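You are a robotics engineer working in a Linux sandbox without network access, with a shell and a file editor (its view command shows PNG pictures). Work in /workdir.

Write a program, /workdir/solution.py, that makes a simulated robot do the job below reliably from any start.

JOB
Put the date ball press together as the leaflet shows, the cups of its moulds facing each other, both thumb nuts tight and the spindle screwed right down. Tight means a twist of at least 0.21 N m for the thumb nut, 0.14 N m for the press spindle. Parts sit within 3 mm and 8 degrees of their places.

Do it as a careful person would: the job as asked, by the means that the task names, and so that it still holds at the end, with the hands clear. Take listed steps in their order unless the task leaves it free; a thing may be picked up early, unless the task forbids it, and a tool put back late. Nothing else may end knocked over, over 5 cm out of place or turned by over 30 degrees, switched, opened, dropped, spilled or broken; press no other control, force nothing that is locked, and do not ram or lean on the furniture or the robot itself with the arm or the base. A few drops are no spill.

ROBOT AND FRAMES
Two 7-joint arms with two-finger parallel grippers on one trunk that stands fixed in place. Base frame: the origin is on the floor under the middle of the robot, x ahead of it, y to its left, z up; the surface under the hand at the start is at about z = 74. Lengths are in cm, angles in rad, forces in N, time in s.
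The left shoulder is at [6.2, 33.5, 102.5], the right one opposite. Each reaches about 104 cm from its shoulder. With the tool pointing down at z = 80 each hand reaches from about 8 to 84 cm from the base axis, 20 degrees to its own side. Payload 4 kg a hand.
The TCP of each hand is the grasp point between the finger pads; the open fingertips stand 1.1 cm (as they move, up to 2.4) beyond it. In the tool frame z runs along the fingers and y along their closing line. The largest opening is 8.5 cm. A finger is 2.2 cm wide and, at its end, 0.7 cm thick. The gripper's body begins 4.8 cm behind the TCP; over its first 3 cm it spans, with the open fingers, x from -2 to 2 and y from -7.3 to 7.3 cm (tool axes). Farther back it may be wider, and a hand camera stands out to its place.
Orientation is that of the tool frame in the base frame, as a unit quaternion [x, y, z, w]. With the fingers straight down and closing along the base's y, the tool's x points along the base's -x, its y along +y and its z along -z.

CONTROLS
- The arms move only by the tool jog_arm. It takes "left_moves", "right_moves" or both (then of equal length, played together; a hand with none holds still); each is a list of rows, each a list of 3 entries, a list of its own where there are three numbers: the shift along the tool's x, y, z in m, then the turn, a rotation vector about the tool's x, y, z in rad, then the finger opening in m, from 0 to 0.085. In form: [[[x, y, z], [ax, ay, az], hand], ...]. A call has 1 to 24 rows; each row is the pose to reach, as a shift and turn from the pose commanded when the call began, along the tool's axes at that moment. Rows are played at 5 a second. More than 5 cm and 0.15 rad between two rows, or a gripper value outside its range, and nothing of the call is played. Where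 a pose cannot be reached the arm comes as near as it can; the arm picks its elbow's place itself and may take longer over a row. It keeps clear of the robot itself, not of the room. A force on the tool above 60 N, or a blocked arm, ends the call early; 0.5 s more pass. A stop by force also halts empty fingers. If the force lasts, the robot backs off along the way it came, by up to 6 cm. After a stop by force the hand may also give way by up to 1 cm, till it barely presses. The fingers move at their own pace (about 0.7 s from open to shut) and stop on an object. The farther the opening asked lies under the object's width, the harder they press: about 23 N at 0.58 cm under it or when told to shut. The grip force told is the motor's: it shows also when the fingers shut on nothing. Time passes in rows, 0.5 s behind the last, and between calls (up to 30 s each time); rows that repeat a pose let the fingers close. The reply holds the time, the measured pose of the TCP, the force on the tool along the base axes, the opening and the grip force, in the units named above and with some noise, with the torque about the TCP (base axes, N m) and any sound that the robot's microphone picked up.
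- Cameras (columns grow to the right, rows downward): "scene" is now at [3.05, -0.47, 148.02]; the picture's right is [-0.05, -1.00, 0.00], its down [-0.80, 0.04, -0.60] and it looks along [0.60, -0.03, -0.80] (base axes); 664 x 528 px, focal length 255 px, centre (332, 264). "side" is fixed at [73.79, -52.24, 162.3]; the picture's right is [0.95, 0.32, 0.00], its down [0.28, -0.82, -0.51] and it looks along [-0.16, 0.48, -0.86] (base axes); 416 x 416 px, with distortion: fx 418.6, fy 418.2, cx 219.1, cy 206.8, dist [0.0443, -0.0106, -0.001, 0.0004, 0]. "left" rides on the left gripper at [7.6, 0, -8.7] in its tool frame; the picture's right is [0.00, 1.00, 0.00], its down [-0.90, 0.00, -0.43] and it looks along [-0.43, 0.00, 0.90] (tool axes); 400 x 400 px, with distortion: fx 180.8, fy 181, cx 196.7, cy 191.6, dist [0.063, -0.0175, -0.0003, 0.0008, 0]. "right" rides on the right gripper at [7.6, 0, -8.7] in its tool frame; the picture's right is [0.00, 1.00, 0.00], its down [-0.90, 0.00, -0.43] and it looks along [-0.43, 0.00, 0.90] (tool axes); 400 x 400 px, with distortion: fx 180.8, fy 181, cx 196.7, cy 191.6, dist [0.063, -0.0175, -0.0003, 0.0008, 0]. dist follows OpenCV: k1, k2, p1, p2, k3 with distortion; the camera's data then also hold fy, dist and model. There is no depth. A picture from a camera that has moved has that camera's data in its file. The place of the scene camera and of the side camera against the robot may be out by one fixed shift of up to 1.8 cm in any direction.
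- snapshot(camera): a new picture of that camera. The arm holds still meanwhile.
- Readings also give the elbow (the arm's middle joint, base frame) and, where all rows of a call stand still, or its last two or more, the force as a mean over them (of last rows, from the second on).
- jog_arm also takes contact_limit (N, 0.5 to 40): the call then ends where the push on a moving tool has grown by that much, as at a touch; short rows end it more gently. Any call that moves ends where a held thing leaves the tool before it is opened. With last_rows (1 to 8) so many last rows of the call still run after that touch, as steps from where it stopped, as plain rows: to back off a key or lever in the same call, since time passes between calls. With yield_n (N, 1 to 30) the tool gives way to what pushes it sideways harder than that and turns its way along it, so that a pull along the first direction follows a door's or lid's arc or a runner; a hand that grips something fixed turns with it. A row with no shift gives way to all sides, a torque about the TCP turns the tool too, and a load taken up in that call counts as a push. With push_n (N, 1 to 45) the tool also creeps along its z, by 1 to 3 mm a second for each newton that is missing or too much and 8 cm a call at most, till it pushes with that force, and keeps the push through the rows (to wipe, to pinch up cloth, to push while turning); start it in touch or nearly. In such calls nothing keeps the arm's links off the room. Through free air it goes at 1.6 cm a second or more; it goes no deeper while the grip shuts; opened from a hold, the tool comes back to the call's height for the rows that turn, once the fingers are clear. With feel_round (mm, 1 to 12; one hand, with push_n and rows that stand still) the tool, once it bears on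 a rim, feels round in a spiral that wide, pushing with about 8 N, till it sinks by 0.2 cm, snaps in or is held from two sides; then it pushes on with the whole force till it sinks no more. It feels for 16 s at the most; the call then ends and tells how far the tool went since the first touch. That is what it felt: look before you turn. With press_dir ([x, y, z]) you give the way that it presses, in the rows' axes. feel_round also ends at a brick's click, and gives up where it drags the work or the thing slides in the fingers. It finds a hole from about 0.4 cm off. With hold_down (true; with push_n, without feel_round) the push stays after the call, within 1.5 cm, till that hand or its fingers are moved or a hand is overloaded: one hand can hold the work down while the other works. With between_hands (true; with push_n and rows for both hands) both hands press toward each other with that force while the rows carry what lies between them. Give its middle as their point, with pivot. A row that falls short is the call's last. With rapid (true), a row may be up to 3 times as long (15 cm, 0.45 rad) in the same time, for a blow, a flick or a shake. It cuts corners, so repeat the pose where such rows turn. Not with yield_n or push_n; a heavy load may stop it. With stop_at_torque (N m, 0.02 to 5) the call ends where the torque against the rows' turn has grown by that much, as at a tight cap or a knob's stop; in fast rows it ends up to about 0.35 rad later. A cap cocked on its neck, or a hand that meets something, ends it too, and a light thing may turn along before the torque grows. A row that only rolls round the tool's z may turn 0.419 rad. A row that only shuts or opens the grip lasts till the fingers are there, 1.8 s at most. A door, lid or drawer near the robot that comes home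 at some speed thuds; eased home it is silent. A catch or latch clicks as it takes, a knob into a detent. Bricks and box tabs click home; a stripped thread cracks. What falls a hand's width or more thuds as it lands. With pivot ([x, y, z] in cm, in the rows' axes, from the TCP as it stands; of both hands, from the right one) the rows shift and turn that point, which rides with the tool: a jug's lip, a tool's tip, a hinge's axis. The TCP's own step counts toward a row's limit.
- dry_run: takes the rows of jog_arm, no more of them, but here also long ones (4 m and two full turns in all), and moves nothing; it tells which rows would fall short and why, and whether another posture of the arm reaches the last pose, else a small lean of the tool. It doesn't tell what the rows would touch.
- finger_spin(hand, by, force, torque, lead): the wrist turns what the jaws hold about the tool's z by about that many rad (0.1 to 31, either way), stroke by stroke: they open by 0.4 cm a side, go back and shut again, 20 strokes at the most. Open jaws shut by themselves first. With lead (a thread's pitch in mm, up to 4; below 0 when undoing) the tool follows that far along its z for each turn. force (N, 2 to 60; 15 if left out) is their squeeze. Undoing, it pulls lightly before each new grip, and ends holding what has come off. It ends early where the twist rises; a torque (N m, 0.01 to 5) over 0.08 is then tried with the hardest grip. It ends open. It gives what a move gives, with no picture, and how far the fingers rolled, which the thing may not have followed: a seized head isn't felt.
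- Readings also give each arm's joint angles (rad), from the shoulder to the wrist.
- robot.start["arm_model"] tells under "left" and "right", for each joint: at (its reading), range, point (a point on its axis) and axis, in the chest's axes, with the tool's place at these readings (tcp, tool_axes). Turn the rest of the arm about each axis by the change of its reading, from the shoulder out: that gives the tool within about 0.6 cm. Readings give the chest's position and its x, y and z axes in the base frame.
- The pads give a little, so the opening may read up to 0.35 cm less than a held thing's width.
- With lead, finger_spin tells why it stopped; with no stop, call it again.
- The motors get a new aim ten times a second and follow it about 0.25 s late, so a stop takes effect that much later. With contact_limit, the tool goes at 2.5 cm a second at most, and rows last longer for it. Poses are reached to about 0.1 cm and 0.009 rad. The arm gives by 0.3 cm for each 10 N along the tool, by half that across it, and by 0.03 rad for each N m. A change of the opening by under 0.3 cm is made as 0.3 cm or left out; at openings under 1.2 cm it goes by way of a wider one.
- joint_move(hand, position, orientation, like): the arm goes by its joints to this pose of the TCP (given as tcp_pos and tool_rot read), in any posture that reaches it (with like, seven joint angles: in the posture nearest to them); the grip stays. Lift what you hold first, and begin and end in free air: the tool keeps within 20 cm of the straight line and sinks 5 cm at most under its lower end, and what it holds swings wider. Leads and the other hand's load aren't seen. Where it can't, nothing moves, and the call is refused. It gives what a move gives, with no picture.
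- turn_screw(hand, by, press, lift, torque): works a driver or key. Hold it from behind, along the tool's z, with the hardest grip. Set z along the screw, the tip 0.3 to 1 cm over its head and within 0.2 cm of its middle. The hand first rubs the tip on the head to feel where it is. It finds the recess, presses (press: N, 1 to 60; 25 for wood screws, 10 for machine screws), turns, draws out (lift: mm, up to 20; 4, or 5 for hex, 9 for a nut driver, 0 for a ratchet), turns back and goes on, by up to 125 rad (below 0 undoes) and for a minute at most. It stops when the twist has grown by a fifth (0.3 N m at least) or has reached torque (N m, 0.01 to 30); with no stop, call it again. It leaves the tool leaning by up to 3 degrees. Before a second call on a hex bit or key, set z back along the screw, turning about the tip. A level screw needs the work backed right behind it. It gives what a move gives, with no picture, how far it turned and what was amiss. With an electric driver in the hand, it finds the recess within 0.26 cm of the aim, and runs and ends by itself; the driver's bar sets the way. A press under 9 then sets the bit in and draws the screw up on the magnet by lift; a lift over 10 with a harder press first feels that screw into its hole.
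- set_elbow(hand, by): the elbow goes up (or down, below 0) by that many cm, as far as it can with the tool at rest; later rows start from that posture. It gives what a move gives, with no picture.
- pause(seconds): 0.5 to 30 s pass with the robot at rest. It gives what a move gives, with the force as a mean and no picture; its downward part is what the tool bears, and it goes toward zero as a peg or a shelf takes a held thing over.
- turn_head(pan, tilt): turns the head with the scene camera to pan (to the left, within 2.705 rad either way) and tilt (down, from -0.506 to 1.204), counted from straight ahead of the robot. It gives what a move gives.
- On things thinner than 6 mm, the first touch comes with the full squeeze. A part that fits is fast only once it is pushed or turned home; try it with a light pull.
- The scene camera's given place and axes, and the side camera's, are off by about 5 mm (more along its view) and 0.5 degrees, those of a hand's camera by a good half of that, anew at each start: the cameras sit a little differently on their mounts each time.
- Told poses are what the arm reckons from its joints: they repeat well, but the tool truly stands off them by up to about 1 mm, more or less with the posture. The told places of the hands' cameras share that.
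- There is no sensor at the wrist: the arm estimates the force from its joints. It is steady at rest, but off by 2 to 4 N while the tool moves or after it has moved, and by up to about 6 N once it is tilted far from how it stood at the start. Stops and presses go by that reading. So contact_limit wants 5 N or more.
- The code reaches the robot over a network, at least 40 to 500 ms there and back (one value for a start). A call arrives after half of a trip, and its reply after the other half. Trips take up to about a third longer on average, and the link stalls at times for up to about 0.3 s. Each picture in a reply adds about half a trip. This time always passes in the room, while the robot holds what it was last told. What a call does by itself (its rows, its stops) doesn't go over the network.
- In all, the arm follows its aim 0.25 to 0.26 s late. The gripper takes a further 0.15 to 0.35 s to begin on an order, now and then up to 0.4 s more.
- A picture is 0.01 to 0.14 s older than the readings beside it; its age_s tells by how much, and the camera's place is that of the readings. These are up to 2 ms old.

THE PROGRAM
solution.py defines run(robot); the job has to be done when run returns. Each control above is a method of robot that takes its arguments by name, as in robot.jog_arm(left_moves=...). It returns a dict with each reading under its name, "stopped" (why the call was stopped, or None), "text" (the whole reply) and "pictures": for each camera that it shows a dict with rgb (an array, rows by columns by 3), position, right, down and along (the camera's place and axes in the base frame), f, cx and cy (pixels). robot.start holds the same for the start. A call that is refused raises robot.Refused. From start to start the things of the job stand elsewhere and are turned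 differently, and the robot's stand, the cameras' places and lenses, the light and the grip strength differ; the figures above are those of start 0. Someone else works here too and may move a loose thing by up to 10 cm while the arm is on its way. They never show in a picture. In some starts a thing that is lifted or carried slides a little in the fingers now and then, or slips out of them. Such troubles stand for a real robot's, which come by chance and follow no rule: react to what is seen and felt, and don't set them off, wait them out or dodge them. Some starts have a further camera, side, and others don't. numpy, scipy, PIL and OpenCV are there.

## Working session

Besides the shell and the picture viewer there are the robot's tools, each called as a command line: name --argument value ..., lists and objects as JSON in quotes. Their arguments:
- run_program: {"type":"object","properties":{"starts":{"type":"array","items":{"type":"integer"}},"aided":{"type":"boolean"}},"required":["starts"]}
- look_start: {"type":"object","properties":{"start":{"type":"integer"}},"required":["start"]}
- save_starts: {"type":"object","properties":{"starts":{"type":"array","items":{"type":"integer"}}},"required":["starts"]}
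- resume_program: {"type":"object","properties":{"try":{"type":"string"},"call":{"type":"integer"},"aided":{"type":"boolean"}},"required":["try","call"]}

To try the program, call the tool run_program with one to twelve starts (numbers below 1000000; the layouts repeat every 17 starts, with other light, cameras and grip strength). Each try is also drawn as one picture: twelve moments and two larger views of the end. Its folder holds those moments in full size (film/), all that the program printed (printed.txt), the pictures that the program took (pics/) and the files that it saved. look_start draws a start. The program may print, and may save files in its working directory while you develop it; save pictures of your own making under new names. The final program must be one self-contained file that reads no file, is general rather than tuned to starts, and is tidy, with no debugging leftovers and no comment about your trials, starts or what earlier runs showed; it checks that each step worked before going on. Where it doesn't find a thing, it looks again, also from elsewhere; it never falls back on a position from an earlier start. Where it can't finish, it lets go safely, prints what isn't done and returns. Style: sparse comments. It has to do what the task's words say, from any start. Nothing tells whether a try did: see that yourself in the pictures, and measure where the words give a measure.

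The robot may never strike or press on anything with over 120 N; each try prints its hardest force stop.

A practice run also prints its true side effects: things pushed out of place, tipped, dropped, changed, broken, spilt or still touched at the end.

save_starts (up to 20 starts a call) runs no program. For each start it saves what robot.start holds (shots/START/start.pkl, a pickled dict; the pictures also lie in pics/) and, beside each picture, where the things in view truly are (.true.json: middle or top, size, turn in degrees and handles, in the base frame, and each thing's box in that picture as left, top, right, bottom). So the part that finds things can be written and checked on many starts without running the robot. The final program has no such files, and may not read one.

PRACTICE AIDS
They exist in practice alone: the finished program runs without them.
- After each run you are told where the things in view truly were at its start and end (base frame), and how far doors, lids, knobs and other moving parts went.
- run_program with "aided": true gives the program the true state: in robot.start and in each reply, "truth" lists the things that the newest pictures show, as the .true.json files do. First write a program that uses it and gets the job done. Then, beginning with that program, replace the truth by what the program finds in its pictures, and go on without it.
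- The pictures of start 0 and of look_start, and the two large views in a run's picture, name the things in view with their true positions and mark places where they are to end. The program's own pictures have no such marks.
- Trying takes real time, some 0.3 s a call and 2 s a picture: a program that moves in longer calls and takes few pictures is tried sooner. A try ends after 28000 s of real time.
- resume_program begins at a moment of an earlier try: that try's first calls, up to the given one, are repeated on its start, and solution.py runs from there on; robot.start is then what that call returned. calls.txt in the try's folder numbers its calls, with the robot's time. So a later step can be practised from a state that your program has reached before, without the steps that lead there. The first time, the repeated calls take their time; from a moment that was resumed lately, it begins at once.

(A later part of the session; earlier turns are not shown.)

```bash
cd /workdir; cat dev/src/d_scene.py dev/src/e_arm.py
```

```text
# ---------------------------------------------------------------- the things on the table

PLATES = ("lower mould", "upper mould", "bar")
BOARDS = ("mould board", "peg board")
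LOOSE = PLATES + ("spindle", "nut", "spring")
WORK_AREA, WHOLE_TABLE = ((34, -58), (90, 58)), ((26, -68), (96, 64))
CONVINCING = {"base": 0.3, "lower mould": 0.56, "upper mould": 0.56, "bar": 0.37, "spindle": 0.33, "nut": 0.25, "spring": 0.13}


def spun(R, first, last, spacing):
    return [turn(rad(yaw) * UP) @ R for yaw in np.arange(first, last, spacing)]


def tipped(degrees, about=Y):
    return turn(rad(degrees) * about)


def square(half, spacing, heights=(0,)):
    return grid(steps(-half, half, spacing), steps(-half, half, spacing), heights)


def round_about(point, reach):
    return point[:2] - reach, point[:2] + reach


def rests(kind, upset):
    """The ways a thing may lie, each at all its yaws; upset adds those that only a fall brings about."""
    if kind in BOARDS:
        return [spun(np.eye(3), -32, 33, 4)]
    if kind == "spindle":
        return [spun(np.eye(3), 0, 60, 20), spun(tipped(93), 0, 360, 12)] + [spun(tipped(180), 0, 60, 20)] * upset
    if kind in ("nut", "spring"):
        return [[np.eye(3)] + spun(tipped(90), 0, 180, 30)]
    ways = [spun(np.eye(3), 0, 180, 5)]
    if upset and kind in PLATES:
        ways += [spun(tipped(90, X), 0, 360, 5), spun(tipped(180, X), 0, 180, 5)]
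    return ways


def attitudes(kind, R):
    """Steady and leaning attitudes to try for a thing that looks like R from above."""
    if kind == "spring":
        return [np.eye(3)] + spun(tipped(90), 0, 180, 6), spun(tipped(30), 0, 360, 36) + spun(tipped(62), 0, 360, 24)
    if kind == "nut":
        leaning = [M for t in (18, 36, 54, 72, 115, 140, 162) for M in spun(tipped(t), 0, 360, 24 / np.sin(rad(t)))]
        return [np.eye(3), tipped(180)] + spun(tipped(90), 0, 360, 18), leaning
    if kind == "spindle":
        steady = [R @ turn(phase * UP) for phase in (0, 0.35, 0.7)]
        return steady, [turn(lean * np.cross(UP, R[:, 2])) @ M for lean in (-0.3, 0, 0.2) for M in steady]
    if kind in PLATES:
        return [R], [R @ tipped(roll, X) @ tipped(pitch) for roll, pitch in grid([-16, 0, 16], [-6, 0, 6])]
    return [R], []


class Thing:
    def __init__(self, kind, pose=Pose()):
        self.kind, self.pose, self.shape = kind, pose, SHAPES[kind]
        self.upset = False

    @property
    def solids(self):
        return moved(self.shape.solids, self.pose)

    @property
    def points(self):
        return self.pose(self.shape.edges[:, :3])

    def resting(self, xy, R, floor):
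        return Pose([*xy[:2], floor + self.shape.depth(R)], R)


class Scene:
    def __init__(self):
        self.things = []

    def all(self, *kinds):
        return [thing for thing in self.things if thing.kind in kinds]

    def others(self, *but):
        return [thing for thing in self.things if thing not in but]

    def solids(self, *but):
        return np.vstack([NOTHING] + [thing.solids for thing in self.others(*but)])

    def cover(self, *but):
        return grown(self.solids(*but), -0.1)

    def room(self, solids, *but):
        """How far some solids keep from the table and the boards, and how far from the other things."""
        points = corners(solids)
        low, high, gaps = points.min(0) - 3, points.max(0) + 3, [points[:, 2].min() - TABLE, 3.0]
        for thing in self.others(*but):
            theirs = thing.points
            if (theirs.min(0) < high).all() and (theirs.max(0) > low).all():
                theirs = theirs[((theirs > low) & (theirs < high)).all(1)]
                gap = min(distances(points, thing.solids).min(), distances(theirs, solids).min(initial=3))
                gaps[thing.kind not in BOARDS] = min(gaps[thing.kind not in BOARDS], gap)
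        return gaps

    def floors(self, point, *but):
        """The heights of the broad surfaces at and round a point."""
        solids, heights = self.solids(*but, *self.all("leaflet")), np.arange(TABLE + 0.05, TABLE + 13, 0.1)
        columns = grid(point[0] + 0.7 * np.arange(-1, 2), point[1] + 0.7 * np.arange(-1, 2), heights)
        inside = distances(columns, solids[solids[:, 15] == 0]).reshape(9, -1) < 0
        return set(np.round(np.where(inside, heights + 0.05, TABLE).max(1), 1))

    def candidates(self, thing, views, region, count, floor=TABLE + 0.5):
        """Scores and rough poses of what looks like the thing from above, likeliest first."""
        solids, found = self.solids(thing), []
        tops = corners(solids).reshape(len(solids), 18, 3)[..., 2].max(1, initial=0)
        for ways in rests(thing.kind, thing.upset):
            top = np.median(Overhead().outline(thing.shape, thing.resting([0, 0], ways[0], floor), NOTHING)[0][:, 2])
            plan = Plan(views, region, top, grown(solids[tops > floor + 0.9], 0.45))
            found += [(score, thing.resting(xy, R, floor)) for score, xy, R in plan.peaks(thing.shape, ways, count)]
        return sorted(found, key=lambda f: -f[0])[:count]

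    def fit(self, thing, pose, views):
        """The agreement and the exact pose of a thing that is about at this pose."""
        shape, cover = thing.shape, self.cover(thing)
        views = sorted(views, key=lambda v: v.eye.distance(pose) + 50 * ~v.shows(pose.p[None] + UP, NOTHING)[0])[:4]
        if thing.kind not in LOOSE:
            return settle(shape, [level(*pose.p[:2], TABLE, pose.yaw)], square(1.5, 0.25), views, cover, LEVEL)[0]
        floors = self.floors(pose.p, thing) if self.all(*BOARDS) else {TABLE, TABLE + 1}
        steady, leaning = attitudes(thing.kind, pose.R)
        guesses = [thing.resting(pose.p, R, floor) for R in steady for floor in floors]
        fits = settle(shape, guesses, square(1.5, 0.25), views, cover, LEVEL)
        guesses = [thing.resting(pose.p, R, min(floors)) for R in leaning]
        for quality, fitted in settle(shape, guesses, square(1.5, 0.25, (0, 0.5, 1)), views, cover, FREE):
            points = fitted(shape.edges[:, :3])
            propped = distances(points[points[:, 2] > points[:, 2].min() + 0.6], cover).min(initial=1) < 0.5
            likely = propped or thing.kind not in ("nut", "spring")
            if thing.kind in PLATES or fitted.tilt > rad(13):
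                fits.append((quality * (0.92 - 0.1 * shape.coiled if likely else 0.7), fitted))
        return max(fits, key=lambda f: f[0])

    def search(self, thing, views, region, count=1, floor=TABLE + 0.5):
        """The best finds as agreement and pose, at least 2 cm apart."""
        rough, found = self.candidates(thing, views, region, count + 2, floor), []
        fits = [(score, *self.fit(thing, pose, views)) for score, pose in rough if score > 0.6 * rough[:count][-1][0]]
        for _, quality, pose in sorted(fits, key=lambda f: -f[0] ** (2 if thing.shape.coiled else 0.5) * f[1]):
            if all(pose.distance(other) > 2 for _, other in found):
                found.append((quality, pose))
        return found[:count]

    def suspects(self, thing, views, region):
        """Poses that a lost thing may have, on the table or on top of something."""
        finds = self.search(thing, views, region, 3)
        for other in self.all("base", *PLATES) if thing.upset else ():
            for box in other.solids[other.solids[:, 15] == 0] if other is not thing else ():
                finds += self.search(thing, views, round_about(box, 13), 1, corners(box[None])[:, 2].max())
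        return [pose for quality, pose in sorted(finds, key=lambda f: -f[0])[:4] if quality > 0.4 * CONVINCING[thing.kind]]

    def take_stock(self, views):
        """Finds everything, the large things first, so that they explain their part of the pictures."""
        guesses = [level(x, y, TABLE, rad(yaw)) for x, y, yaw in grid(range(74, 95, 5), range(-25, 26, 5), (-7, 0, 7))]
        self.things = [Thing("leaflet", settle(SHAPES["leaflet"], guesses, square(2.5, 0.5), views, NOTHING, LEVEL)[0][1])]
        for kind, count in ("base", 1), ("upper mould", 1), ("lower mould", 1), ("bar", 1), ("spindle", 1), ("nut", 2):
            self.things += [Thing(kind, pose) for _, pose in self.search(Thing(kind), views, WORK_AREA, count)]
        first, second = (self.search(Thing(kind), views, WORK_AREA, 3) for kind in BOARDS)
        pairs = [(p + q, a, b) for p, a in first for q, b in second if a.distance(b) > 17]
        if pairs:
            self.things += map(Thing, BOARDS, max(pairs, key=lambda pair: pair[0])[1:])
        self.things += [Thing("spring", pose) for _, pose in self.candidates(Thing("spring"), views, WORK_AREA, 2)]

    def refresh(self, views, target):
        """Corrects the poses of the boards under a target and of the things next to it."""
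        for thing in sorted(self.others(target), key=lambda other: other.kind not in BOARDS):
            near = distances(target.points, thing.solids).min() < 7
            if near and min(view.shows(thing.points, self.cover(thing)).mean() for view in views) > 0.3:
                quality, pose = self.fit(thing, thing.pose, views)
                if quality > CONVINCING.get(thing.kind, 0.4):
                    thing.pose = pose


# ---------------------------------------------------------------- the arms

def flipped(q, first):
    """The same arm pose with three successive joints in their other solution."""
    q = np.array(q)
    q[first:first + 3] = q[first] + np.pi, -q[first + 1], q[first + 2] + np.pi
    return q


class Chain:
    """Kinematics of one arm."""

    def __init__(self, model, chest):
        self.zero = np.array(model["at"])
        self.low, self.high = np.array(model["range"]).T
        self.points = chest(model["point"])
        self.axes = unit(np.array(model["axis"]) @ chest.R.T)
        self.tool = chest @ Pose(model["tcp"], Rotation.from_matrix(np.array(model["tool_axes"]).T).as_matrix())
        self.shoulder = self.points[1]
        self.hand_length = np.linalg.norm(self.points[5] - self.tool.p)
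        self.span = np.linalg.norm(self.points[3] - self.shoulder) + np.linalg.norm(self.points[5] - self.points[3])

    def forward(self, q):
        """The tool's pose and the joints' points and axes."""
        turns = turn(self.axes * (q - self.zero)[:, None])
        R, p, points, axes = np.eye(3), np.zeros(3), [], []
        for point, axis, M in zip(self.points, self.axes, turns):
            points.append(R @ point + p)
            axes.append(R @ axis)
            R = R @ M
            p = points[-1] - R @ point
        return Pose(p, R) @ self.tool, np.array(points), np.array(axes)

    def solve(self, pose, q, free=(0, 1, 2, 3, 4, 5, 6)):
        q, free, weight = np.array(q, float), list(free), np.array([1, 1, 1, 30, 30, 30]) / 30
        for _ in range(40):
            tool, points, axes = self.forward(q)
            error = tool.step_to(pose) * weight
            if np.abs(error).max() < 1e-3:
                return q
            J = (np.c_[np.cross(axes, tool.p - points), axes] * weight).T[:, free]
            step = J.T @ np.linalg.solve(J @ J.T + 1e-4 * np.eye(6), error)
            q[free] += step / max(1.0, np.abs(step).max() / 0.5)
        return None

    def margin(self, q):
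        return float(np.minimum(q - self.low, self.high - q).min())

    def in_reach(self, pose):
        return 27 < np.linalg.norm(pose.p - pose.axis * self.hand_length - self.shoulder) < self.span - 0.9

    def follow(self, q, poses):
        """The least room that the joints keep while the tool goes straight through the poses."""
        room, at = self.margin(q), self.forward(q)[0]
        for pose in poses:
            step = at.step_to(pose)
            n = int(max(np.linalg.norm(step[:3]) / 6, np.linalg.norm(step[3:]) / 0.4)) + 1
            for i in range(1, n + 1):
                q = self.solve(at.nudged(step * i / n), q)
                if q is None:
                    return -1.0
                room = min(room, self.margin(q))
            at = pose
        return room

    def postures(self, poses, near):
        """Joint angles with the elbow up for the first pose from which the others can be reached, best first."""
        if not all(map(self.in_reach, poses)):
            return []
        wrist = poses[0].p - poses[0].axis * self.hand_length - self.shoulder
        swing = np.arctan2(wrist[1], wrist[0]) * self.axes[0, 2]
        found = []
        for swivel in (-0.6, -1.1, -0.1):
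            q = self.solve(poses[0], [swing + 0.3, 0.7, swivel, 1.4, 0.4, 1.0, near[6]], (0, 1, 3, 4, 5, 6))
            if q is None or q[1] < 0:
                continue
            variants = [q, flipped(q, 4)]
            if near[1] < 0:
                variants += [flipped(v, 0) for v in variants]
            for v in variants:
                v = (v + np.pi) % (2 * np.pi) - np.pi
                room = self.follow(v, poses[1:]) if self.margin(v) > 0.1 and abs(v[4]) < 2.3 else 0.0
                if room > 0.1:
                    merit = min(room, 0.35) * 8 - abs(swivel + 0.6) - 0.2 * np.abs(v - near).sum() - 5 * (v[1] < 0)
                    found.append((merit, room, v))
            if near[1] > 0 and any(f[1] > 0.35 for f in found):
                break
        return [f[2] for f in sorted(found, key=lambda f: -f[0])]


class Link:
    """Passes calls to the robot and keeps the latest readings."""

    def __init__(self, robot):
        self.robot, self.readings = robot, dict(robot.start)

    def __call__(self, control, **arguments):
        try:
            reply = getattr(self.robot, control)(**arguments)
        except self.robot.Refused as refusal:
            raise Trouble(f"{control} was refused: {refusal}") from refusal
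        self.readings.update(reply)
        return reply


CRUISE = 93.0


class Arm:
    def __init__(self, link, side, scene):
        self.link, self.side, self.scene, self.sign = link, side, scene, 1 if side == "left" else -1
        chest = Pose(link.readings["chest position"], np.array(link.readings["chest axes"]).T)
        self.chain, self.camera = Chain(link.readings["arm_model"][side], chest), Camera()
        self.opening = 8.5
        self.load, self.hold, self.held_gap = None, None, 0.0

    def reading(self, name):
        return self.link.readings[f"{self.side}_{name}"]

    @property
    def pose(self):
        return Pose(self.reading("tcp_pos"), Rotation.from_quat(self.reading("tool_rot")).as_matrix())

    @property
    def gap(self):
        return self.reading("finger_gap")

    @property
    def joints(self):
        return np.array(self.reading("joint angles"))

    @property
    def carried(self):
        return self.pose @ self.hold

    def body(self, pose):
        solids = hand_solids(round(max(self.gap, self.opening), 1))
        return moved(np.vstack([solids, moved(self.load.shape.solids, self.hold)]) if self.load else solids, pose)

    def act(self, control, **arguments):
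        """Makes a call and notices if the load has got away."""
        reply = self.link(control, **arguments)
        if self.load and self.opening == 0 and ("left the tool" in (reply["stopped"] or "") or self.gap < 0.5 * self.held_gap):
            thing = self.let_go()
            thing.pose, thing.upset = thing.resting(thing.pose.p, thing.pose.R, TABLE), True
            raise Trouble(f"the {thing.kind} slipped out of the fingers")
        return reply

    def jog(self, shifts, **options):
        """Plays shifts and turns, given along the base axes."""
        R = self.pose.R
        rows = [[(s[:3] @ R / 100).tolist(), (s[3:] @ R).tolist(), self.opening / 100] for s in np.asarray(shifts, float)]
        return self.act("jog_arm", **{f"{self.side}_moves": rows}, **options)

    def stand(self, rows=2, **options):
        return self.jog(np.zeros((rows, 6)), **options)

    def glide(self, goal, stride=3.5, limit=None):
        """Goes straight to a pose; with a limit (N) it stops at a touch, and tells so."""
        step = self.pose.step_to(goal)
        n = int(max(np.linalg.norm(step[:3]) / stride, np.linalg.norm(step[3:]) / 0.13)) + 1
        if n > 22:
            return self.glide(self.pose.nudged(step * 21 / n), stride, limit) or self.glide(goal, stride, limit)
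        shares = np.minimum(np.arange(1, n + 3) / n, 1)
        stopped = self.jog(shares[:, None] * step, **({"contact_limit": limit} if limit else {}))["stopped"]
        if stopped and not limit:
            raise Trouble(f"the {self.side} arm was stopped: {stopped}")
        rest = self.pose.step_to(goal)
        if not stopped and (np.linalg.norm(rest[:3]) > 1.5 or np.linalg.norm(rest[3:]) > 0.1):
            raise Trouble(f"the {self.side} arm fell short")
        return bool(stopped)

    def adjust(self, goal):
        for _ in range(3):
            if np.abs(self.pose.step_to(goal) * [1, 1, 0.3, 8, 8, 8]).max() > 0.04:
                self.glide(goal, 1.0)

    def way_up(self, pose, margin=0.0):
        """Poses that lead from this one to where the hand and its load pass over everything."""
        rise = max(CRUISE + margin - corners(self.body(pose))[:, 2].min(), 0)
        straight = max((h for h in np.linspace(0, rise, 9) if self.chain.in_reach(pose + (h + 1) * UP)), default=0)
        top, inward = pose + rise * UP, unit((self.chain.shoulder - pose.p) * [1, 1, 0])
        for _ in range(25):
            if top.p[0] > 70 - 2 * margin or not self.chain.in_reach(top + 3 * UP) and top.p[0] > 40:
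                top += inward
        return [pose + straight * UP, top]

    def is_clear(self, goal):
        start = self.pose
        step = start.step_to(goal)
        n = int(np.linalg.norm(step[:3]) / 2 + np.linalg.norm(step[3:]) / 0.15) + 2
        rooms = [min(self.scene.room(self.body(start.nudged(step * share)))) for share in np.linspace(0, 1, n)]
        return min(rooms) > min(2.0, rooms[0] - 0.1, rooms[-1] - 0.1)

    def follow(self, route):
        for pose, after in zip(route, route[1:] + [None]):
            if after is None or self.pose.distance(pose) > 0.5 < pose.distance(after):
                self.glide(pose)

    def travel(self, goal, *then):
        """Goes through free air to a pose, in a posture from which the later poses can be reached."""
        over = self.way_up(self.pose) + self.way_up(goal)[::-1] + [goal]
        for route in ([goal], over) if self.is_clear(goal) else (over,):
            if self.joints[1] > 0 and self.chain.follow(self.joints, route + list(then)) > 0.15:
                return self.follow(route)
        top, *down = self.way_up(goal, 4.0)[::-1] + [goal]
        postures = self.chain.postures([top, *down, *then], self.joints)
        if not postures:
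            raise Trouble(f"no posture of the {self.side} arm gets there")
        self.follow(self.way_up(self.pose, 4.0))
        stopped = self.act("joint_move", hand=self.side, position=top.p.tolist(), like=postures[0].tolist(),
                           orientation=Rotation.from_matrix(top.R).as_quat().tolist())["stopped"]
        if stopped:
            raise Trouble(f"the {self.side} arm was stopped: {stopped}")
        self.follow(down)

    def can_go(self, goal, *then):
        return bool(self.chain.postures(self.way_up(goal, 4.0)[::-1] + [goal, *then], self.joints))

    def park(self):
        spot = Pose([36, 42 * self.sign, 102], pointing_down(rad(60) * self.sign))
        if self.pose.distance(spot) > 3:
            self.travel(spot)

    def open(self, opening):
        if abs(opening - self.opening) > 0.05:
            self.opening = opening
            self.stand(1)

    def shut(self):
        self.opening = 0.0
        self.stand(3)
        return self.gap

    def take(self, thing, grip):
        """Notes that the fingers have the thing, which the pads have centred and squared."""
        frame = self.pose.inverse @ thing.pose @ grip.frame
        normal = Y - frame.axis * frame.axis[1] if grip.is_round else frame.R[:, 1] * np.sign(frame.R[1, 1])
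        frame = Pose(frame.p * [1, 0, 1], turn_between(normal, Y) @ frame.R)
        self.load, self.held_gap = thing, self.gap
        self.hold = frame if thing.shape.coiled else frame @ grip.frame.inverse
        self.scene.things.remove(thing)

    def let_go(self):
        thing, self.load = self.load, None
        thing.pose = self.carried
        self.scene.things.append(thing)
        return thing

    def look(self):
        """A picture; with a load, its pose in the hand is measured anew."""
        view = View(self.link("snapshot", camera=self.side)["pictures"][self.side], self.camera, self.pose, self.gap)
        if self.load:
            self.measure_hold(view)
            view.hand = np.vstack([view.hand, grown(moved(self.load.shape.solids, self.carried), 0.25)])
        return view

    def measure_hold(self, view):
        tool, shape, kind = view.tool, self.load.shape, self.load.kind
        pitches = range(-16, 17, 4) if shape.coiled else (-20, -10, -5, 0, 5, 10, 20)
        phases = (0, 0.35, 0.7) if kind == "spindle" else (0,)
        guesses = [tool @ Pose(self.hold.p, tipped(pitch) @ self.hold.R @ turn(phase * UP)) for pitch in pitches for phase in phases]
        shifts = grid(steps(-0.9, 0.9, 0.2), [0], [-0.2, 0, 0.2, 0.4]) @ tool.R.T
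        stiffness = trust([0.5, 0.03, 0.05, 0.002, 0.1, 0.004], tool.R)
        quality, pose = settle(shape, guesses, shifts, [view], NOTHING, stiffness)[0]
        if quality < 0.15:
            raise Trouble(f"the {kind} is not seen in the hand as it should be")
        self.hold = tool.inverse @ pose

    def yaw_over(self, point):
        """The hand's easiest yaw over a point."""
        away = point - self.chain.shoulder
        return np.arctan2(away[1], away[0]) + self.sign * 0.4

    def aim_at(self, target, distance, sideways=0.0, yaw=None, pitch=0.0):
        """Goes where the camera has the target in the free half of its picture, and looks."""
        yaw = self.yaw_over(target) if yaw is None else yaw
        for farther, lean in sorted(grid([0, 2, 4, 7, 11], range(0, 51, 10)), key=lambda o: o[0] + o[1] / 6):
            R = pointing_down(yaw, pitch - rad(lean))
            pose = Pose(target - R @ (np.array([7.6, sideways, -8.7]) + unit([-0.22, 0, 1]) * (distance + farther)), R)
            if self.chain.in_reach(pose + 2 * UP) and min(self.scene.room(self.body(pose))) > 2.5 and self.can_go(pose):
                self.travel(pose)
                return self.look()
        raise Trouble(f"the {self.side} camera cannot be brought there")
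```

```bash
cd /workdir; cat dev/src/f_grasp.py dev/src/g_job.py
```

```text
# ---------------------------------------------------------------- choosing a grasp

class Grip(NamedTuple):
    """Something to hold a thing by. The fingers close along the frame's y, or across its z if it is round."""
    frame: Pose
    width: float
    reaches: tuple  # how far the fingertips may go past the frame's origin, best first
    is_round: bool
    pitches: tuple = ()  # the least, the best and the greatest pitch of the hand that allow mounting


def plate_grips(width, thickness, reaches, pitches):
    on_edge = [Grip(Pose([2.6, 0, 0], tipped(roll, X)), thickness, (0.0,), False) for roll in (-90, 90)]
    return [Grip(Pose(), width, reaches, False, pitches), Grip(Pose(R=tipped(180, X)), width, reaches, False)] + on_edge


GRIPS = {
    "lower mould": plate_grips(5.0, 2.2, (0.5, 0.1, -0.3), (3, 6, 6)),
    "upper mould": plate_grips(5.0, 2.2, (0.5, 0.1, -0.3), (-12, 0, 15)),
    "bar": plate_grips(3.0, 1.2, (0.3, 0.05, -0.2), (-12, 0, 18)) + [Grip(Pose([0, 0, 1.2]), 2.4, (0.3, 0.1), True)],
    "spindle": [Grip(Pose(), 4.4, (1.1, 0.7), True, (-30, 0, 70))],
    "nut": [Grip(Pose(), 2.8, (0.55, 0.3), True, (-30, 0, 70))],
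    "spring": [Grip(Pose(R=tipped(flip)), 1.8, (0.55, 0.3), True, (-30, 0, 70)) for flip in (0, 180)],
}
BACK = 6.0


class Grasp(NamedTuple):
    cost: float
    tool: Pose
    grip: Grip
    direct: bool
    opening: float = 0.0


def ways_to_hold(thing):
    """Grasps that come from above; the cheap ones are upright both in taking and in mounting."""
    for grip in GRIPS[thing.kind]:
        frame = thing.pose @ grip.frame
        turns = (grid(range(0, 360, 15), range(-175, 181, 5), [0]) if grip.is_round
                 else grid([0, 180], range(-18, 19, 3), [0, -4, 4, -8, 8, -14, 14]))
        axes = frame.R @ Rotation.from_euler("ZYX", turns * [1, -1, 1] + [180, 0, 180], degrees=True).as_matrix()
        _, slopes, leans = np.degrees(np.arccos(np.clip(-axes[:, 2], -1, 1))).T
        slopes = np.abs(slopes - 90)
        for k in np.flatnonzero((leans < 56) & (slopes < 28)):
            _, pitch, roll = turns[k]
            direct = bool(grip.pitches) and grip.pitches[0] <= pitch <= grip.pitches[2]
            cost = 2 * (leans[k] / 45) ** 2 + slopes[k] / 40 + abs(roll) / 8
            if direct:
                cost += (pitch / (45 if pitch > 0 else 25)) ** 2 + 0.4 * (pitch != grip.pitches[1])
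            else:
                cost += 9 + (max(abs(pitch) - 50, 0) / 40) ** 2
            for rank, reach in enumerate(grip.reaches):
                for shift in (0, -0.5, 0.5) if grip.is_round else (0,):
                    depth = reach + grip.width / 2 * abs(np.sin(rad(roll))) - tip_length(grip.width)
                    tool = Pose(frame.p + axes[k] @ [shift, 0, depth], axes[k])
                    yield Grasp(cost + 0.6 * rank + abs(shift), tool, grip, direct)


def choose_grasp(arm, thing):
    """The best grasp that keeps the hand clear and that the arm can reach."""
    def awkwardness(grasp):
        return grasp.cost + 0.25 * angle(-grasp.tool.R[:, 0], heading(arm.yaw_over(thing.pose.p)))

    best, least = None, np.inf
    for grasp in sorted(ways_to_hold(thing), key=awkwardness):
        if awkwardness(grasp) >= least:
            break
        if not arm.chain.in_reach(grasp.tool):
            continue
        for spare in (1.6, 0.9):
            shut, wide = (moved(hand_solids(round(grasp.grip.width + s, 1)), grasp.tool) for s in (0, spare))
            floor, others = arm.scene.room(np.vstack([shut[:12], wide]), thing)
            cost = awkwardness(grasp) + 4 * max(0.4 - floor, 0) + 2 * max(1.2 - others, 0) + (1.6 - spare) / 2
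            if (min(floor, others, distances(corners(wide), thing.solids).min()) > 0.12 and cost < least
                    and arm.can_go(grasp.tool.back(BACK), grasp.tool)):
                best, least = grasp._replace(opening=grasp.grip.width + spare), cost
    if best is None:
        raise Trouble(f"the {arm.side} hand has no room to take the {thing.kind}")
    return best


# ---------------------------------------------------------------- the job

# In the leaflet's order: each part, with its place along the base and its height when put on.
STEPS = (("lower mould", 0, 2.9), ("spring", POST, 5.2), ("spring", -POST, 5.2), ("upper mould", 0, 7.5),
         ("bar", 0, 10.4), ("nut", POST, 12.95), ("nut", -POST, 12.95), ("spindle", 0, 15.9))
# Pitch (mm), the twist to run down to (N m), and the height when tight.
THREADS = {"nut": (1.25, 0.27, 12.15), "spindle": (1.5, 0.2, 14.9)}
SURVEY = ((48, 34, 20, 0), (67, 38, 20, -8), (66, 18, 0, -8), (50, 10, 0, 0))
ORBIT = ((0, 0, 0, 26), (10, 15, 5, 24), (60, 12, 5, 24), (90, -12, 0, 24),
         (120, 0, -5, 28), (180, 12, 0, 24), (180, -12, -5, 26), (240, 0, 5, 26))
NEAR = 54
TRIES = 9


def trail(pose, post, goal):
    """The poses that the base takes as one post is drawn to the goal."""
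    back, poses = unit((pose.p - post) * [1, 1, 0]), []
    for head, after in zip(np.linspace(post, goal, 13), np.linspace(post, goal, 13)[1:]):
        back = unit(head + 14 * back - after)
        poses.append(level(*(after + POST * back)[:2], TABLE, np.arctan2(back[1], back[0])))
    return poses


class Job:
    def __init__(self, robot):
        self.link, self.scene = Link(robot), Scene()
        self.arms = [Arm(self.link, side, self.scene) for side in ("left", "right")]
        self.active, self.done = self.arms[0], 0

    @property
    def press(self):
        return self.scene.all("base")[0]

    def use(self, arm):
        self.arms[arm is self.arms[0]].park()
        self.active = arm
        return arm

    def arm_for(self, point):
        return self.use(min(self.arms, key=lambda arm: (arm.load is not None, -arm.sign * point[1])))

    def retry(self, action, *arguments):
        for attempt in range(TRIES):
            try:
                return action(*arguments)
            except Trouble as trouble:
                print(f"trying again: {trouble}")
                if attempt == TRIES - 1:
                    raise

    # ------------------------------------------------ looking

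    def survey(self, variant=0):
        views = []
        for arm in (arm for arm in self.arms if not arm.load):
            self.use(arm).open(8.5)
            for x, y, yaw, pitch in np.array(SURVEY) + [(0, 0, 0, 0), (-10, -4, 25, 0), (0, 10, 40, -4)][variant % 3]:
                arm.travel(Pose([x, y * arm.sign, 101], pointing_down(rad(yaw) * arm.sign, rad(pitch))))
                views.append(arm.look())
        return views

    def examine(self, thing):
        """Looks closely at where a thing should be; gives the arm that has seen it, or None."""
        for _ in range(2):
            target = thing.points.mean(0)
            arm = self.arm_for(target)
            arm.open(8.5)
            distance = 18 if thing.kind in ("spring", "nut") else 24
            views = [arm.aim_at(target, distance, sideways) for sideways in (-6, 6)]
            self.scene.refresh(views, thing)
            finds = [self.scene.fit(thing, thing.pose, views)] + self.scene.search(thing, views, round_about(target, 13))
            quality, pose = max(finds, key=lambda find: find[0])
            if quality > CONVINCING[thing.kind]:
                thing.pose, was = pose, thing.pose
                if pose.distance(was) < 4:
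                    return arm
        return None

    def find(self, thing):
        """Looks for a thing where it was, then round there, then over the whole table."""
        arm, last = self.examine(thing), thing.pose
        for attempt in range(4):
            if arm:
                break
            if attempt == 0:
                arm = self.arm_for(last.p)
                views = [arm.aim_at(last.p, 30, sideways, arm.yaw_over(last.p) + arm.sign * by)
                         for sideways, by in ((-7, -0.6), (7, 0), (0, 1.2))]
            else:
                views, thing.upset = self.survey(attempt - 1), True
            arm = None
            for pose in self.scene.suspects(thing, views, WHOLE_TABLE if attempt else round_about(last.p, 22)):
                thing.pose = pose
                arm = self.examine(thing)
                if arm:
                    break
        if not arm:
            thing.pose = last
            raise Lost(f"the {thing.kind} is not to be found")
        return arm

    def look_again(self, arm, thing):
        """Checks from the hand's own place that a thing is still where it was seen."""
        quality, thing.pose = settle(thing.shape, [thing.pose], square(0.6, 0.1), [arm.look()], self.scene.cover(thing),
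                                     trust([0.5, 0.5, 0.03, 0.02, 0.02, 0.05]))[0]
        if quality < 0.7 * CONVINCING[thing.kind]:
            raise Trouble(f"the {thing.kind} is no longer where it was")

    # ------------------------------------------------ getting ready

    def draw_near(self):
        """Draws the base by a post to where both hands can work on it from straight above."""
        press = self.press
        self.find(press)
        while press.pose.p[0] > NEAR:
            others = np.vstack([thing.points for thing in self.scene.others(press)])

            def merit(goal):
                gaps = [distances(others, moved(press.shape.solids, pose)).min() for pose in trail(press.pose, near_post(), goal)]
                return min(*gaps, 3) + min(gaps[-1], 7) / 2 - abs(goal[1]) / 10

            def near_post():
                return min(press.pose([[POST, 0, 8.3], [-POST, 0, 8.3]]), key=lambda post: post[0])

            goal = max((np.array([40, y, TABLE + 8.3]) for y in range(-12, 13, 2)), key=merit)
            arm, way = self.arm_for(near_post()), near_post() - goal
            R = pointing_down(np.arctan2(way[1], way[0]) + arm.sign * np.pi / 2)
            arm.open(4.5)
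            arm.travel(Pose(near_post(), R).back(11), Pose(near_post(), R), Pose(goal, R))
            self.look_again(arm, press)
            self.close_on(arm, Pose(near_post(), R), 1.2, "post")
            try:
                arm.glide(Pose(goal, R), 1.5)
            finally:
                press.pose = trail(press.pose, near_post(), arm.pose.p * [1, 1, 0] + goal[2] * UP)[-1]
                self.withdraw(arm, 4.5, 10)
            self.find(press)

    def calibrate(self):
        press = self.press
        for arm in self.arms:
            self.use(arm).open(8.5)
            views = [arm.aim_at(press.pose.p + 6 * UP, distance, sideways, rad(yaw) * arm.sign, rad(pitch))
                     for yaw, pitch, sideways, distance in ORBIT]
            cover = self.scene.cover(press)
            press.pose = calibrate(press.shape, self.scene.fit(press, press.pose, views)[1], views, cover)
            if min(agreement(press.shape, press.pose, [view], cover) for view in views) < 0.2:
                arm.camera.mount = Pose()
                raise Trouble("the views of the base do not agree")

    def get_ready(self):
        self.scene.take_stock(self.survey())
        self.draw_near()
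        self.calibrate()
        self.scene.take_stock(self.survey())

    # ------------------------------------------------ handling

    def withdraw(self, arm, opening, distance=BACK):
        if arm.load:
            arm.let_go()
        arm.open(min(opening, 8.5))
        arm.glide(arm.pose.back(distance), 2.0)

    def close_on(self, arm, tool, width, name):
        opening, start = arm.opening, tool.back((tool.p - arm.pose.p) @ tool.axis)
        arm.adjust(start)
        arm.glide(tool.back(2.0), 1.0, limit=7) or arm.glide(tool, 0.25, limit=7)
        if (tool.p - arm.pose.p) @ tool.axis > 0.45:
            arm.glide(start, 1.5)
            raise Trouble(f"the fingers met something on their way to the {name}")
        if abs(arm.shut() - width) > 0.45:
            gap = arm.gap
            self.withdraw(arm, opening)
            raise Trouble(f"the fingers closed to {gap:.1f} cm on the {name}")

    def fetch(self, thing, arm=None):
        """Picks a thing up in a grasp fit for mounting it, laying it down in between where need be."""
        arm = arm or self.find(thing)
        grasp = choose_grasp(arm, thing)
        relative = thing.pose.inverse @ grasp.tool
        arm.open(grasp.opening)
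        arm.travel(grasp.tool.back(BACK), grasp.tool)
        self.look_again(arm, thing)
        self.close_on(arm, thing.pose @ relative, grasp.grip.width, thing.kind)
        arm.take(thing, grasp.grip)
        start = arm.pose
        if arm.glide(start + 1.5 * UP, 0.3, limit=12):
            arm.glide(start, 0.5, limit=12)
            self.withdraw(arm, grasp.opening)
            raise Trouble(f"the {thing.kind} does not come away")
        arm.glide(arm.way_up(arm.pose)[0], 2.0)
        if grasp.direct:
            return arm
        self.set_down(arm)
        raise Trouble(f"the {thing.kind} had to be laid down for a better grasp")

    def set_down(self, arm):
        """Lays the load on a free part of the table, as nearly upright as the hand can lean."""
        thing, solids, options = arm.load, self.scene.solids(), []
        for yaw in range(0, 360, 30):
            R = pointing_down(rad(yaw))
            righting = Rotation.from_matrix(turn_between(R @ arm.hold.axis, UP)).as_rotvec()
            R = turn(unit(righting) * min(np.linalg.norm(righting), rad(50))) @ R
            for x, y in grid(range(38, 57, 6), range(10, 53, 6)):
                tool = Pose([x, y * arm.sign, 0], R)
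                tool += (TABLE - corners(arm.body(tool))[:, 2].min()) * UP
                free = distances(corners(arm.body(tool)), solids).min()
                options.append((min(free, 6) - tool.distance(arm.pose) / 30 - angle(R[:, 0], arm.pose.R[:, 0]) / 2, tool))
        for _, tool in sorted(options, key=lambda option: -option[0]):
            if self.scene.room(arm.body(tool))[1] > 1.5 and arm.can_go(tool + 3 * UP, tool):
                arm.travel(tool + 3 * UP, tool)
                arm.glide(tool + -0.6 * UP, 0.2, limit=6)
                thing.upset = True
                self.withdraw(arm, arm.gap + 2)
                return
        raise Trouble(f"there is no room to lay the {thing.kind} down")

    # ------------------------------------------------ mounting

    def seating(self, arm, R, place):
        """The pose of the tool, turned least from R, that has the load at its place."""
        seat = self.press.pose @ place
        R = turn_between(R @ arm.hold.axis, UP) @ R
        if arm.load.kind in PLATES:
            R = turn(((seat.yaw - Pose(R=R @ arm.hold.R).yaw + np.pi / 2) % np.pi - np.pi / 2) * UP) @ R
        return Pose(seat.p - R @ arm.hold.p, R)

    def way_in(self, arm, place, rise):
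        """The best attitude for mounting the load, and how far over its place it has to be let go."""
        options, hand = [], hand_solids(round(arm.gap + 1.2, 1))
        for yaw in range(0, 360, 180 if arm.load.kind in PLATES else 20):
            tool = self.seating(arm, pointing_down(self.press.pose.yaw + rad(yaw)), place)
            for short in (0, 0.4, 0.8, 1.2) if arm.load.shape.coiled else (0,):
                room = min(self.scene.room(moved(hand, tool + short * UP)))
                if room > 0.25:
                    cost = short - min(room, 1.5) / 2 + angle(tool.R[:, 1], arm.pose.R[:, 1]) / 3
                    options.append((cost, tool, short))
                    break
        for _, tool, short in sorted(options, key=lambda option: option[0]):
            if arm.can_go(tool + rise, tool + short * UP):
                return tool, short
        raise Trouble(f"the {arm.load.kind} cannot be brought to its place in this grasp")

    def mount(self, arm, place):
        kind, press = arm.load.kind, self.press
        rise = (STUD_TOP + arm.load.shape.depth(np.eye(3)) + 0.8 - place.p[2]) * UP
        arm.look()
        tool, short = self.way_in(arm, place, rise)
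        aside, views = tool.R[:, 1] * (9 if kind in PLATES else 4), []
        for shift in (aside + 1.5 * UP, 1.5 * UP - aside, 0):
            arm.travel(tool + rise + shift, tool + short * UP)
            views.append(arm.look())
        quality, pose = self.scene.fit(press, press.pose, views)
        if quality < CONVINCING["base"]:
            raise Trouble("the press is no longer where it was")
        press.pose = pose
        tool = self.seating(arm, arm.pose.R, place)
        arm.adjust(tool + rise)
        if not self.push_home(arm, tool + short * UP):
            arm.glide(arm.pose + (tool.p + rise - arm.pose.p)[2] * UP, 1.0)
            raise Trouble(f"the {kind} did not go on")
        self.withdraw(arm, arm.gap + 1.2, 3)

    def push_home(self, arm, tool):
        """Lowers the load, and feels for the way on wherever it comes to bear too early."""
        def height():
            return arm.pose.p[2] - tool.p[2]

        is_nut = arm.load.kind == "nut"
        for _ in range(3):
            arm.glide(Pose([*arm.pose.p[:2], tool.p[2] - 0.4 * (not arm.load.shape.coiled)], arm.pose.R), 0.2, limit=6)
            before = height()
            if before < 0.5 and not is_nut:
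                return before > -0.7
            reply = arm.stand(4, push_n=8, feel_round=3, press_dir=(-UP @ arm.pose.R).tolist())
            if is_nut:
                return "it sank" in (reply["stopped"] or "") and abs(height()) < 0.6
            if height() < 0.5 or height() > before - 0.2:
                break
        return height() < 0.5

    def height_on_press(self, part, place):
        """Looks for a part on its post or in its hole; gives how far over its place it sits, or None."""
        seat = self.press.pose @ place
        arm = self.active
        arm.open(8.5)
        across = (self.press.pose.yaw + np.pi / 2) % np.pi - np.pi * (arm.sign < 0)
        views = [arm.aim_at(seat.p, 24 if part.kind in PLATES else 18, sideways, across, rad(-20)) for sideways in (-5, 5)]
        cover = np.vstack([self.scene.cover(self.press, part), grown(moved(part.shape.solids, seat), -0.1)])
        self.press.pose = refine(self.press.shape, self.press.pose, views, cover, LEVEL)
        seat = self.press.pose @ place
        spins = (0, 0.26, 0.52, 0.78) if part.kind == "spindle" else (0,)
        shifts = grid([0], [0], np.arange(-0.8, STUD_TOP + 2 - place.p[2] + 4 * (part.kind == "spindle"), 0.1))
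        guesses = [seat @ level(0, 0, 0, spin) for spin in spins]
        quality, pose = settle(part.shape, guesses, shifts, views, self.scene.cover(part), trust([0.1, 0.1, 0.5, 0.05, 0.05, 0.1]))[0]
        if quality < 0.8 * CONVINCING[part.kind]:
            return None
        part.pose = pose
        return pose.p[2] - seat.p[2]

    def screw_down(self, arm, part):
        pitch, twist, _ = THREADS[part.kind]
        grip = GRIPS[part.kind][0]
        tool = Pose(part.pose.p + (tip_length(grip.width) - grip.reaches[0]) * UP, pointing_down(arm.yaw_over(part.pose.p) + arm.sign))
        arm.open(grip.width + 1.6)
        arm.travel(tool.back(BACK), tool)
        self.close_on(arm, tool, grip.width, part.kind)
        rolled, reply = 0.0, {"stopped": None}
        try:
            while rolled < 52 and not reply["stopped"]:
                reply = arm.act("finger_spin", hand=arm.side, by=min(31, 53 - rolled), force=15, torque=twist, lead=pitch)
                rolled += max(abs(reply["fingers rolled"]), 1)
            if reply["stopped"]:
                arm.act("finger_spin", hand=arm.side, by=1.0, force=15, torque=1.5 * twist, lead=pitch)
        finally:
            self.withdraw(arm, grip.width + 1.6, 4)
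        return "twist" in (reply["stopped"] or "")

    def add(self, part, place):
        """One go at a step, from wherever the last one has left the part."""
        holder = next((arm for arm in self.arms if arm.load), None)
        if holder:
            self.find(self.press)
            try:
                self.mount(self.use(holder), place)
            except Trouble:
                if holder.load:
                    self.set_down(holder)
                raise
        else:
            near = np.linalg.norm((part.pose.p - self.press.pose(place.p))[:2]) < 3
            height = self.height_on_press(part, place) if near else None
            if height is None or height > 0.7:
                self.mount(self.fetch(part, None if height is None else self.active), place)
        height = self.height_on_press(part, place)
        if height is None or height > 0.7:
            raise Trouble(f"the {part.kind} is not seen at its place")
        if part.kind in THREADS:
            tight = self.screw_down(self.active, part)
            place = level(*place.p[:2], THREADS[part.kind][2])
            height = self.height_on_press(part, place)
            if not tight or height is None or height > 0.35:
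                raise Trouble(f"the {part.kind} is not screwed down")
        self.scene.things.remove(part)
        self.press.shape = Shape().add(self.press.shape, Pose()).add(part.shape, place)

    def next_part(self, kind):
        parts = [arm.load for arm in self.arms if arm.load] or self.scene.all(kind)
        if not parts:
            parts = [Thing(kind, level(60, 0, TABLE))]
            self.scene.things += parts
        return min(parts, key=lambda thing: thing.pose.p[0])

    def work(self):
        self.retry(self.get_ready)
        for kind, x, z in STEPS[self.done:]:
            self.retry(self.add, self.next_part(kind), level(x, 0, z))
            self.done += 1
            print(f"the {kind} is in place")

    def stand_clear(self):
        for arm in sorted(self.arms, key=lambda arm: arm.sign * arm.pose.p[1]):
            try:
                if arm.load:
                    self.set_down(arm)
                arm.park()
                arm.open(8.5)
            except Trouble as trouble:
                print(trouble)


def run(robot):
    job = Job(robot)
    try:
        job.work()
    except (Trouble, Lost) as trouble:
        print(f"giving up: {trouble}; not done: {', '.join(kind for kind, _, _ in STEPS[job.done:])}")
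    finally:
        job.stand_clear()
```

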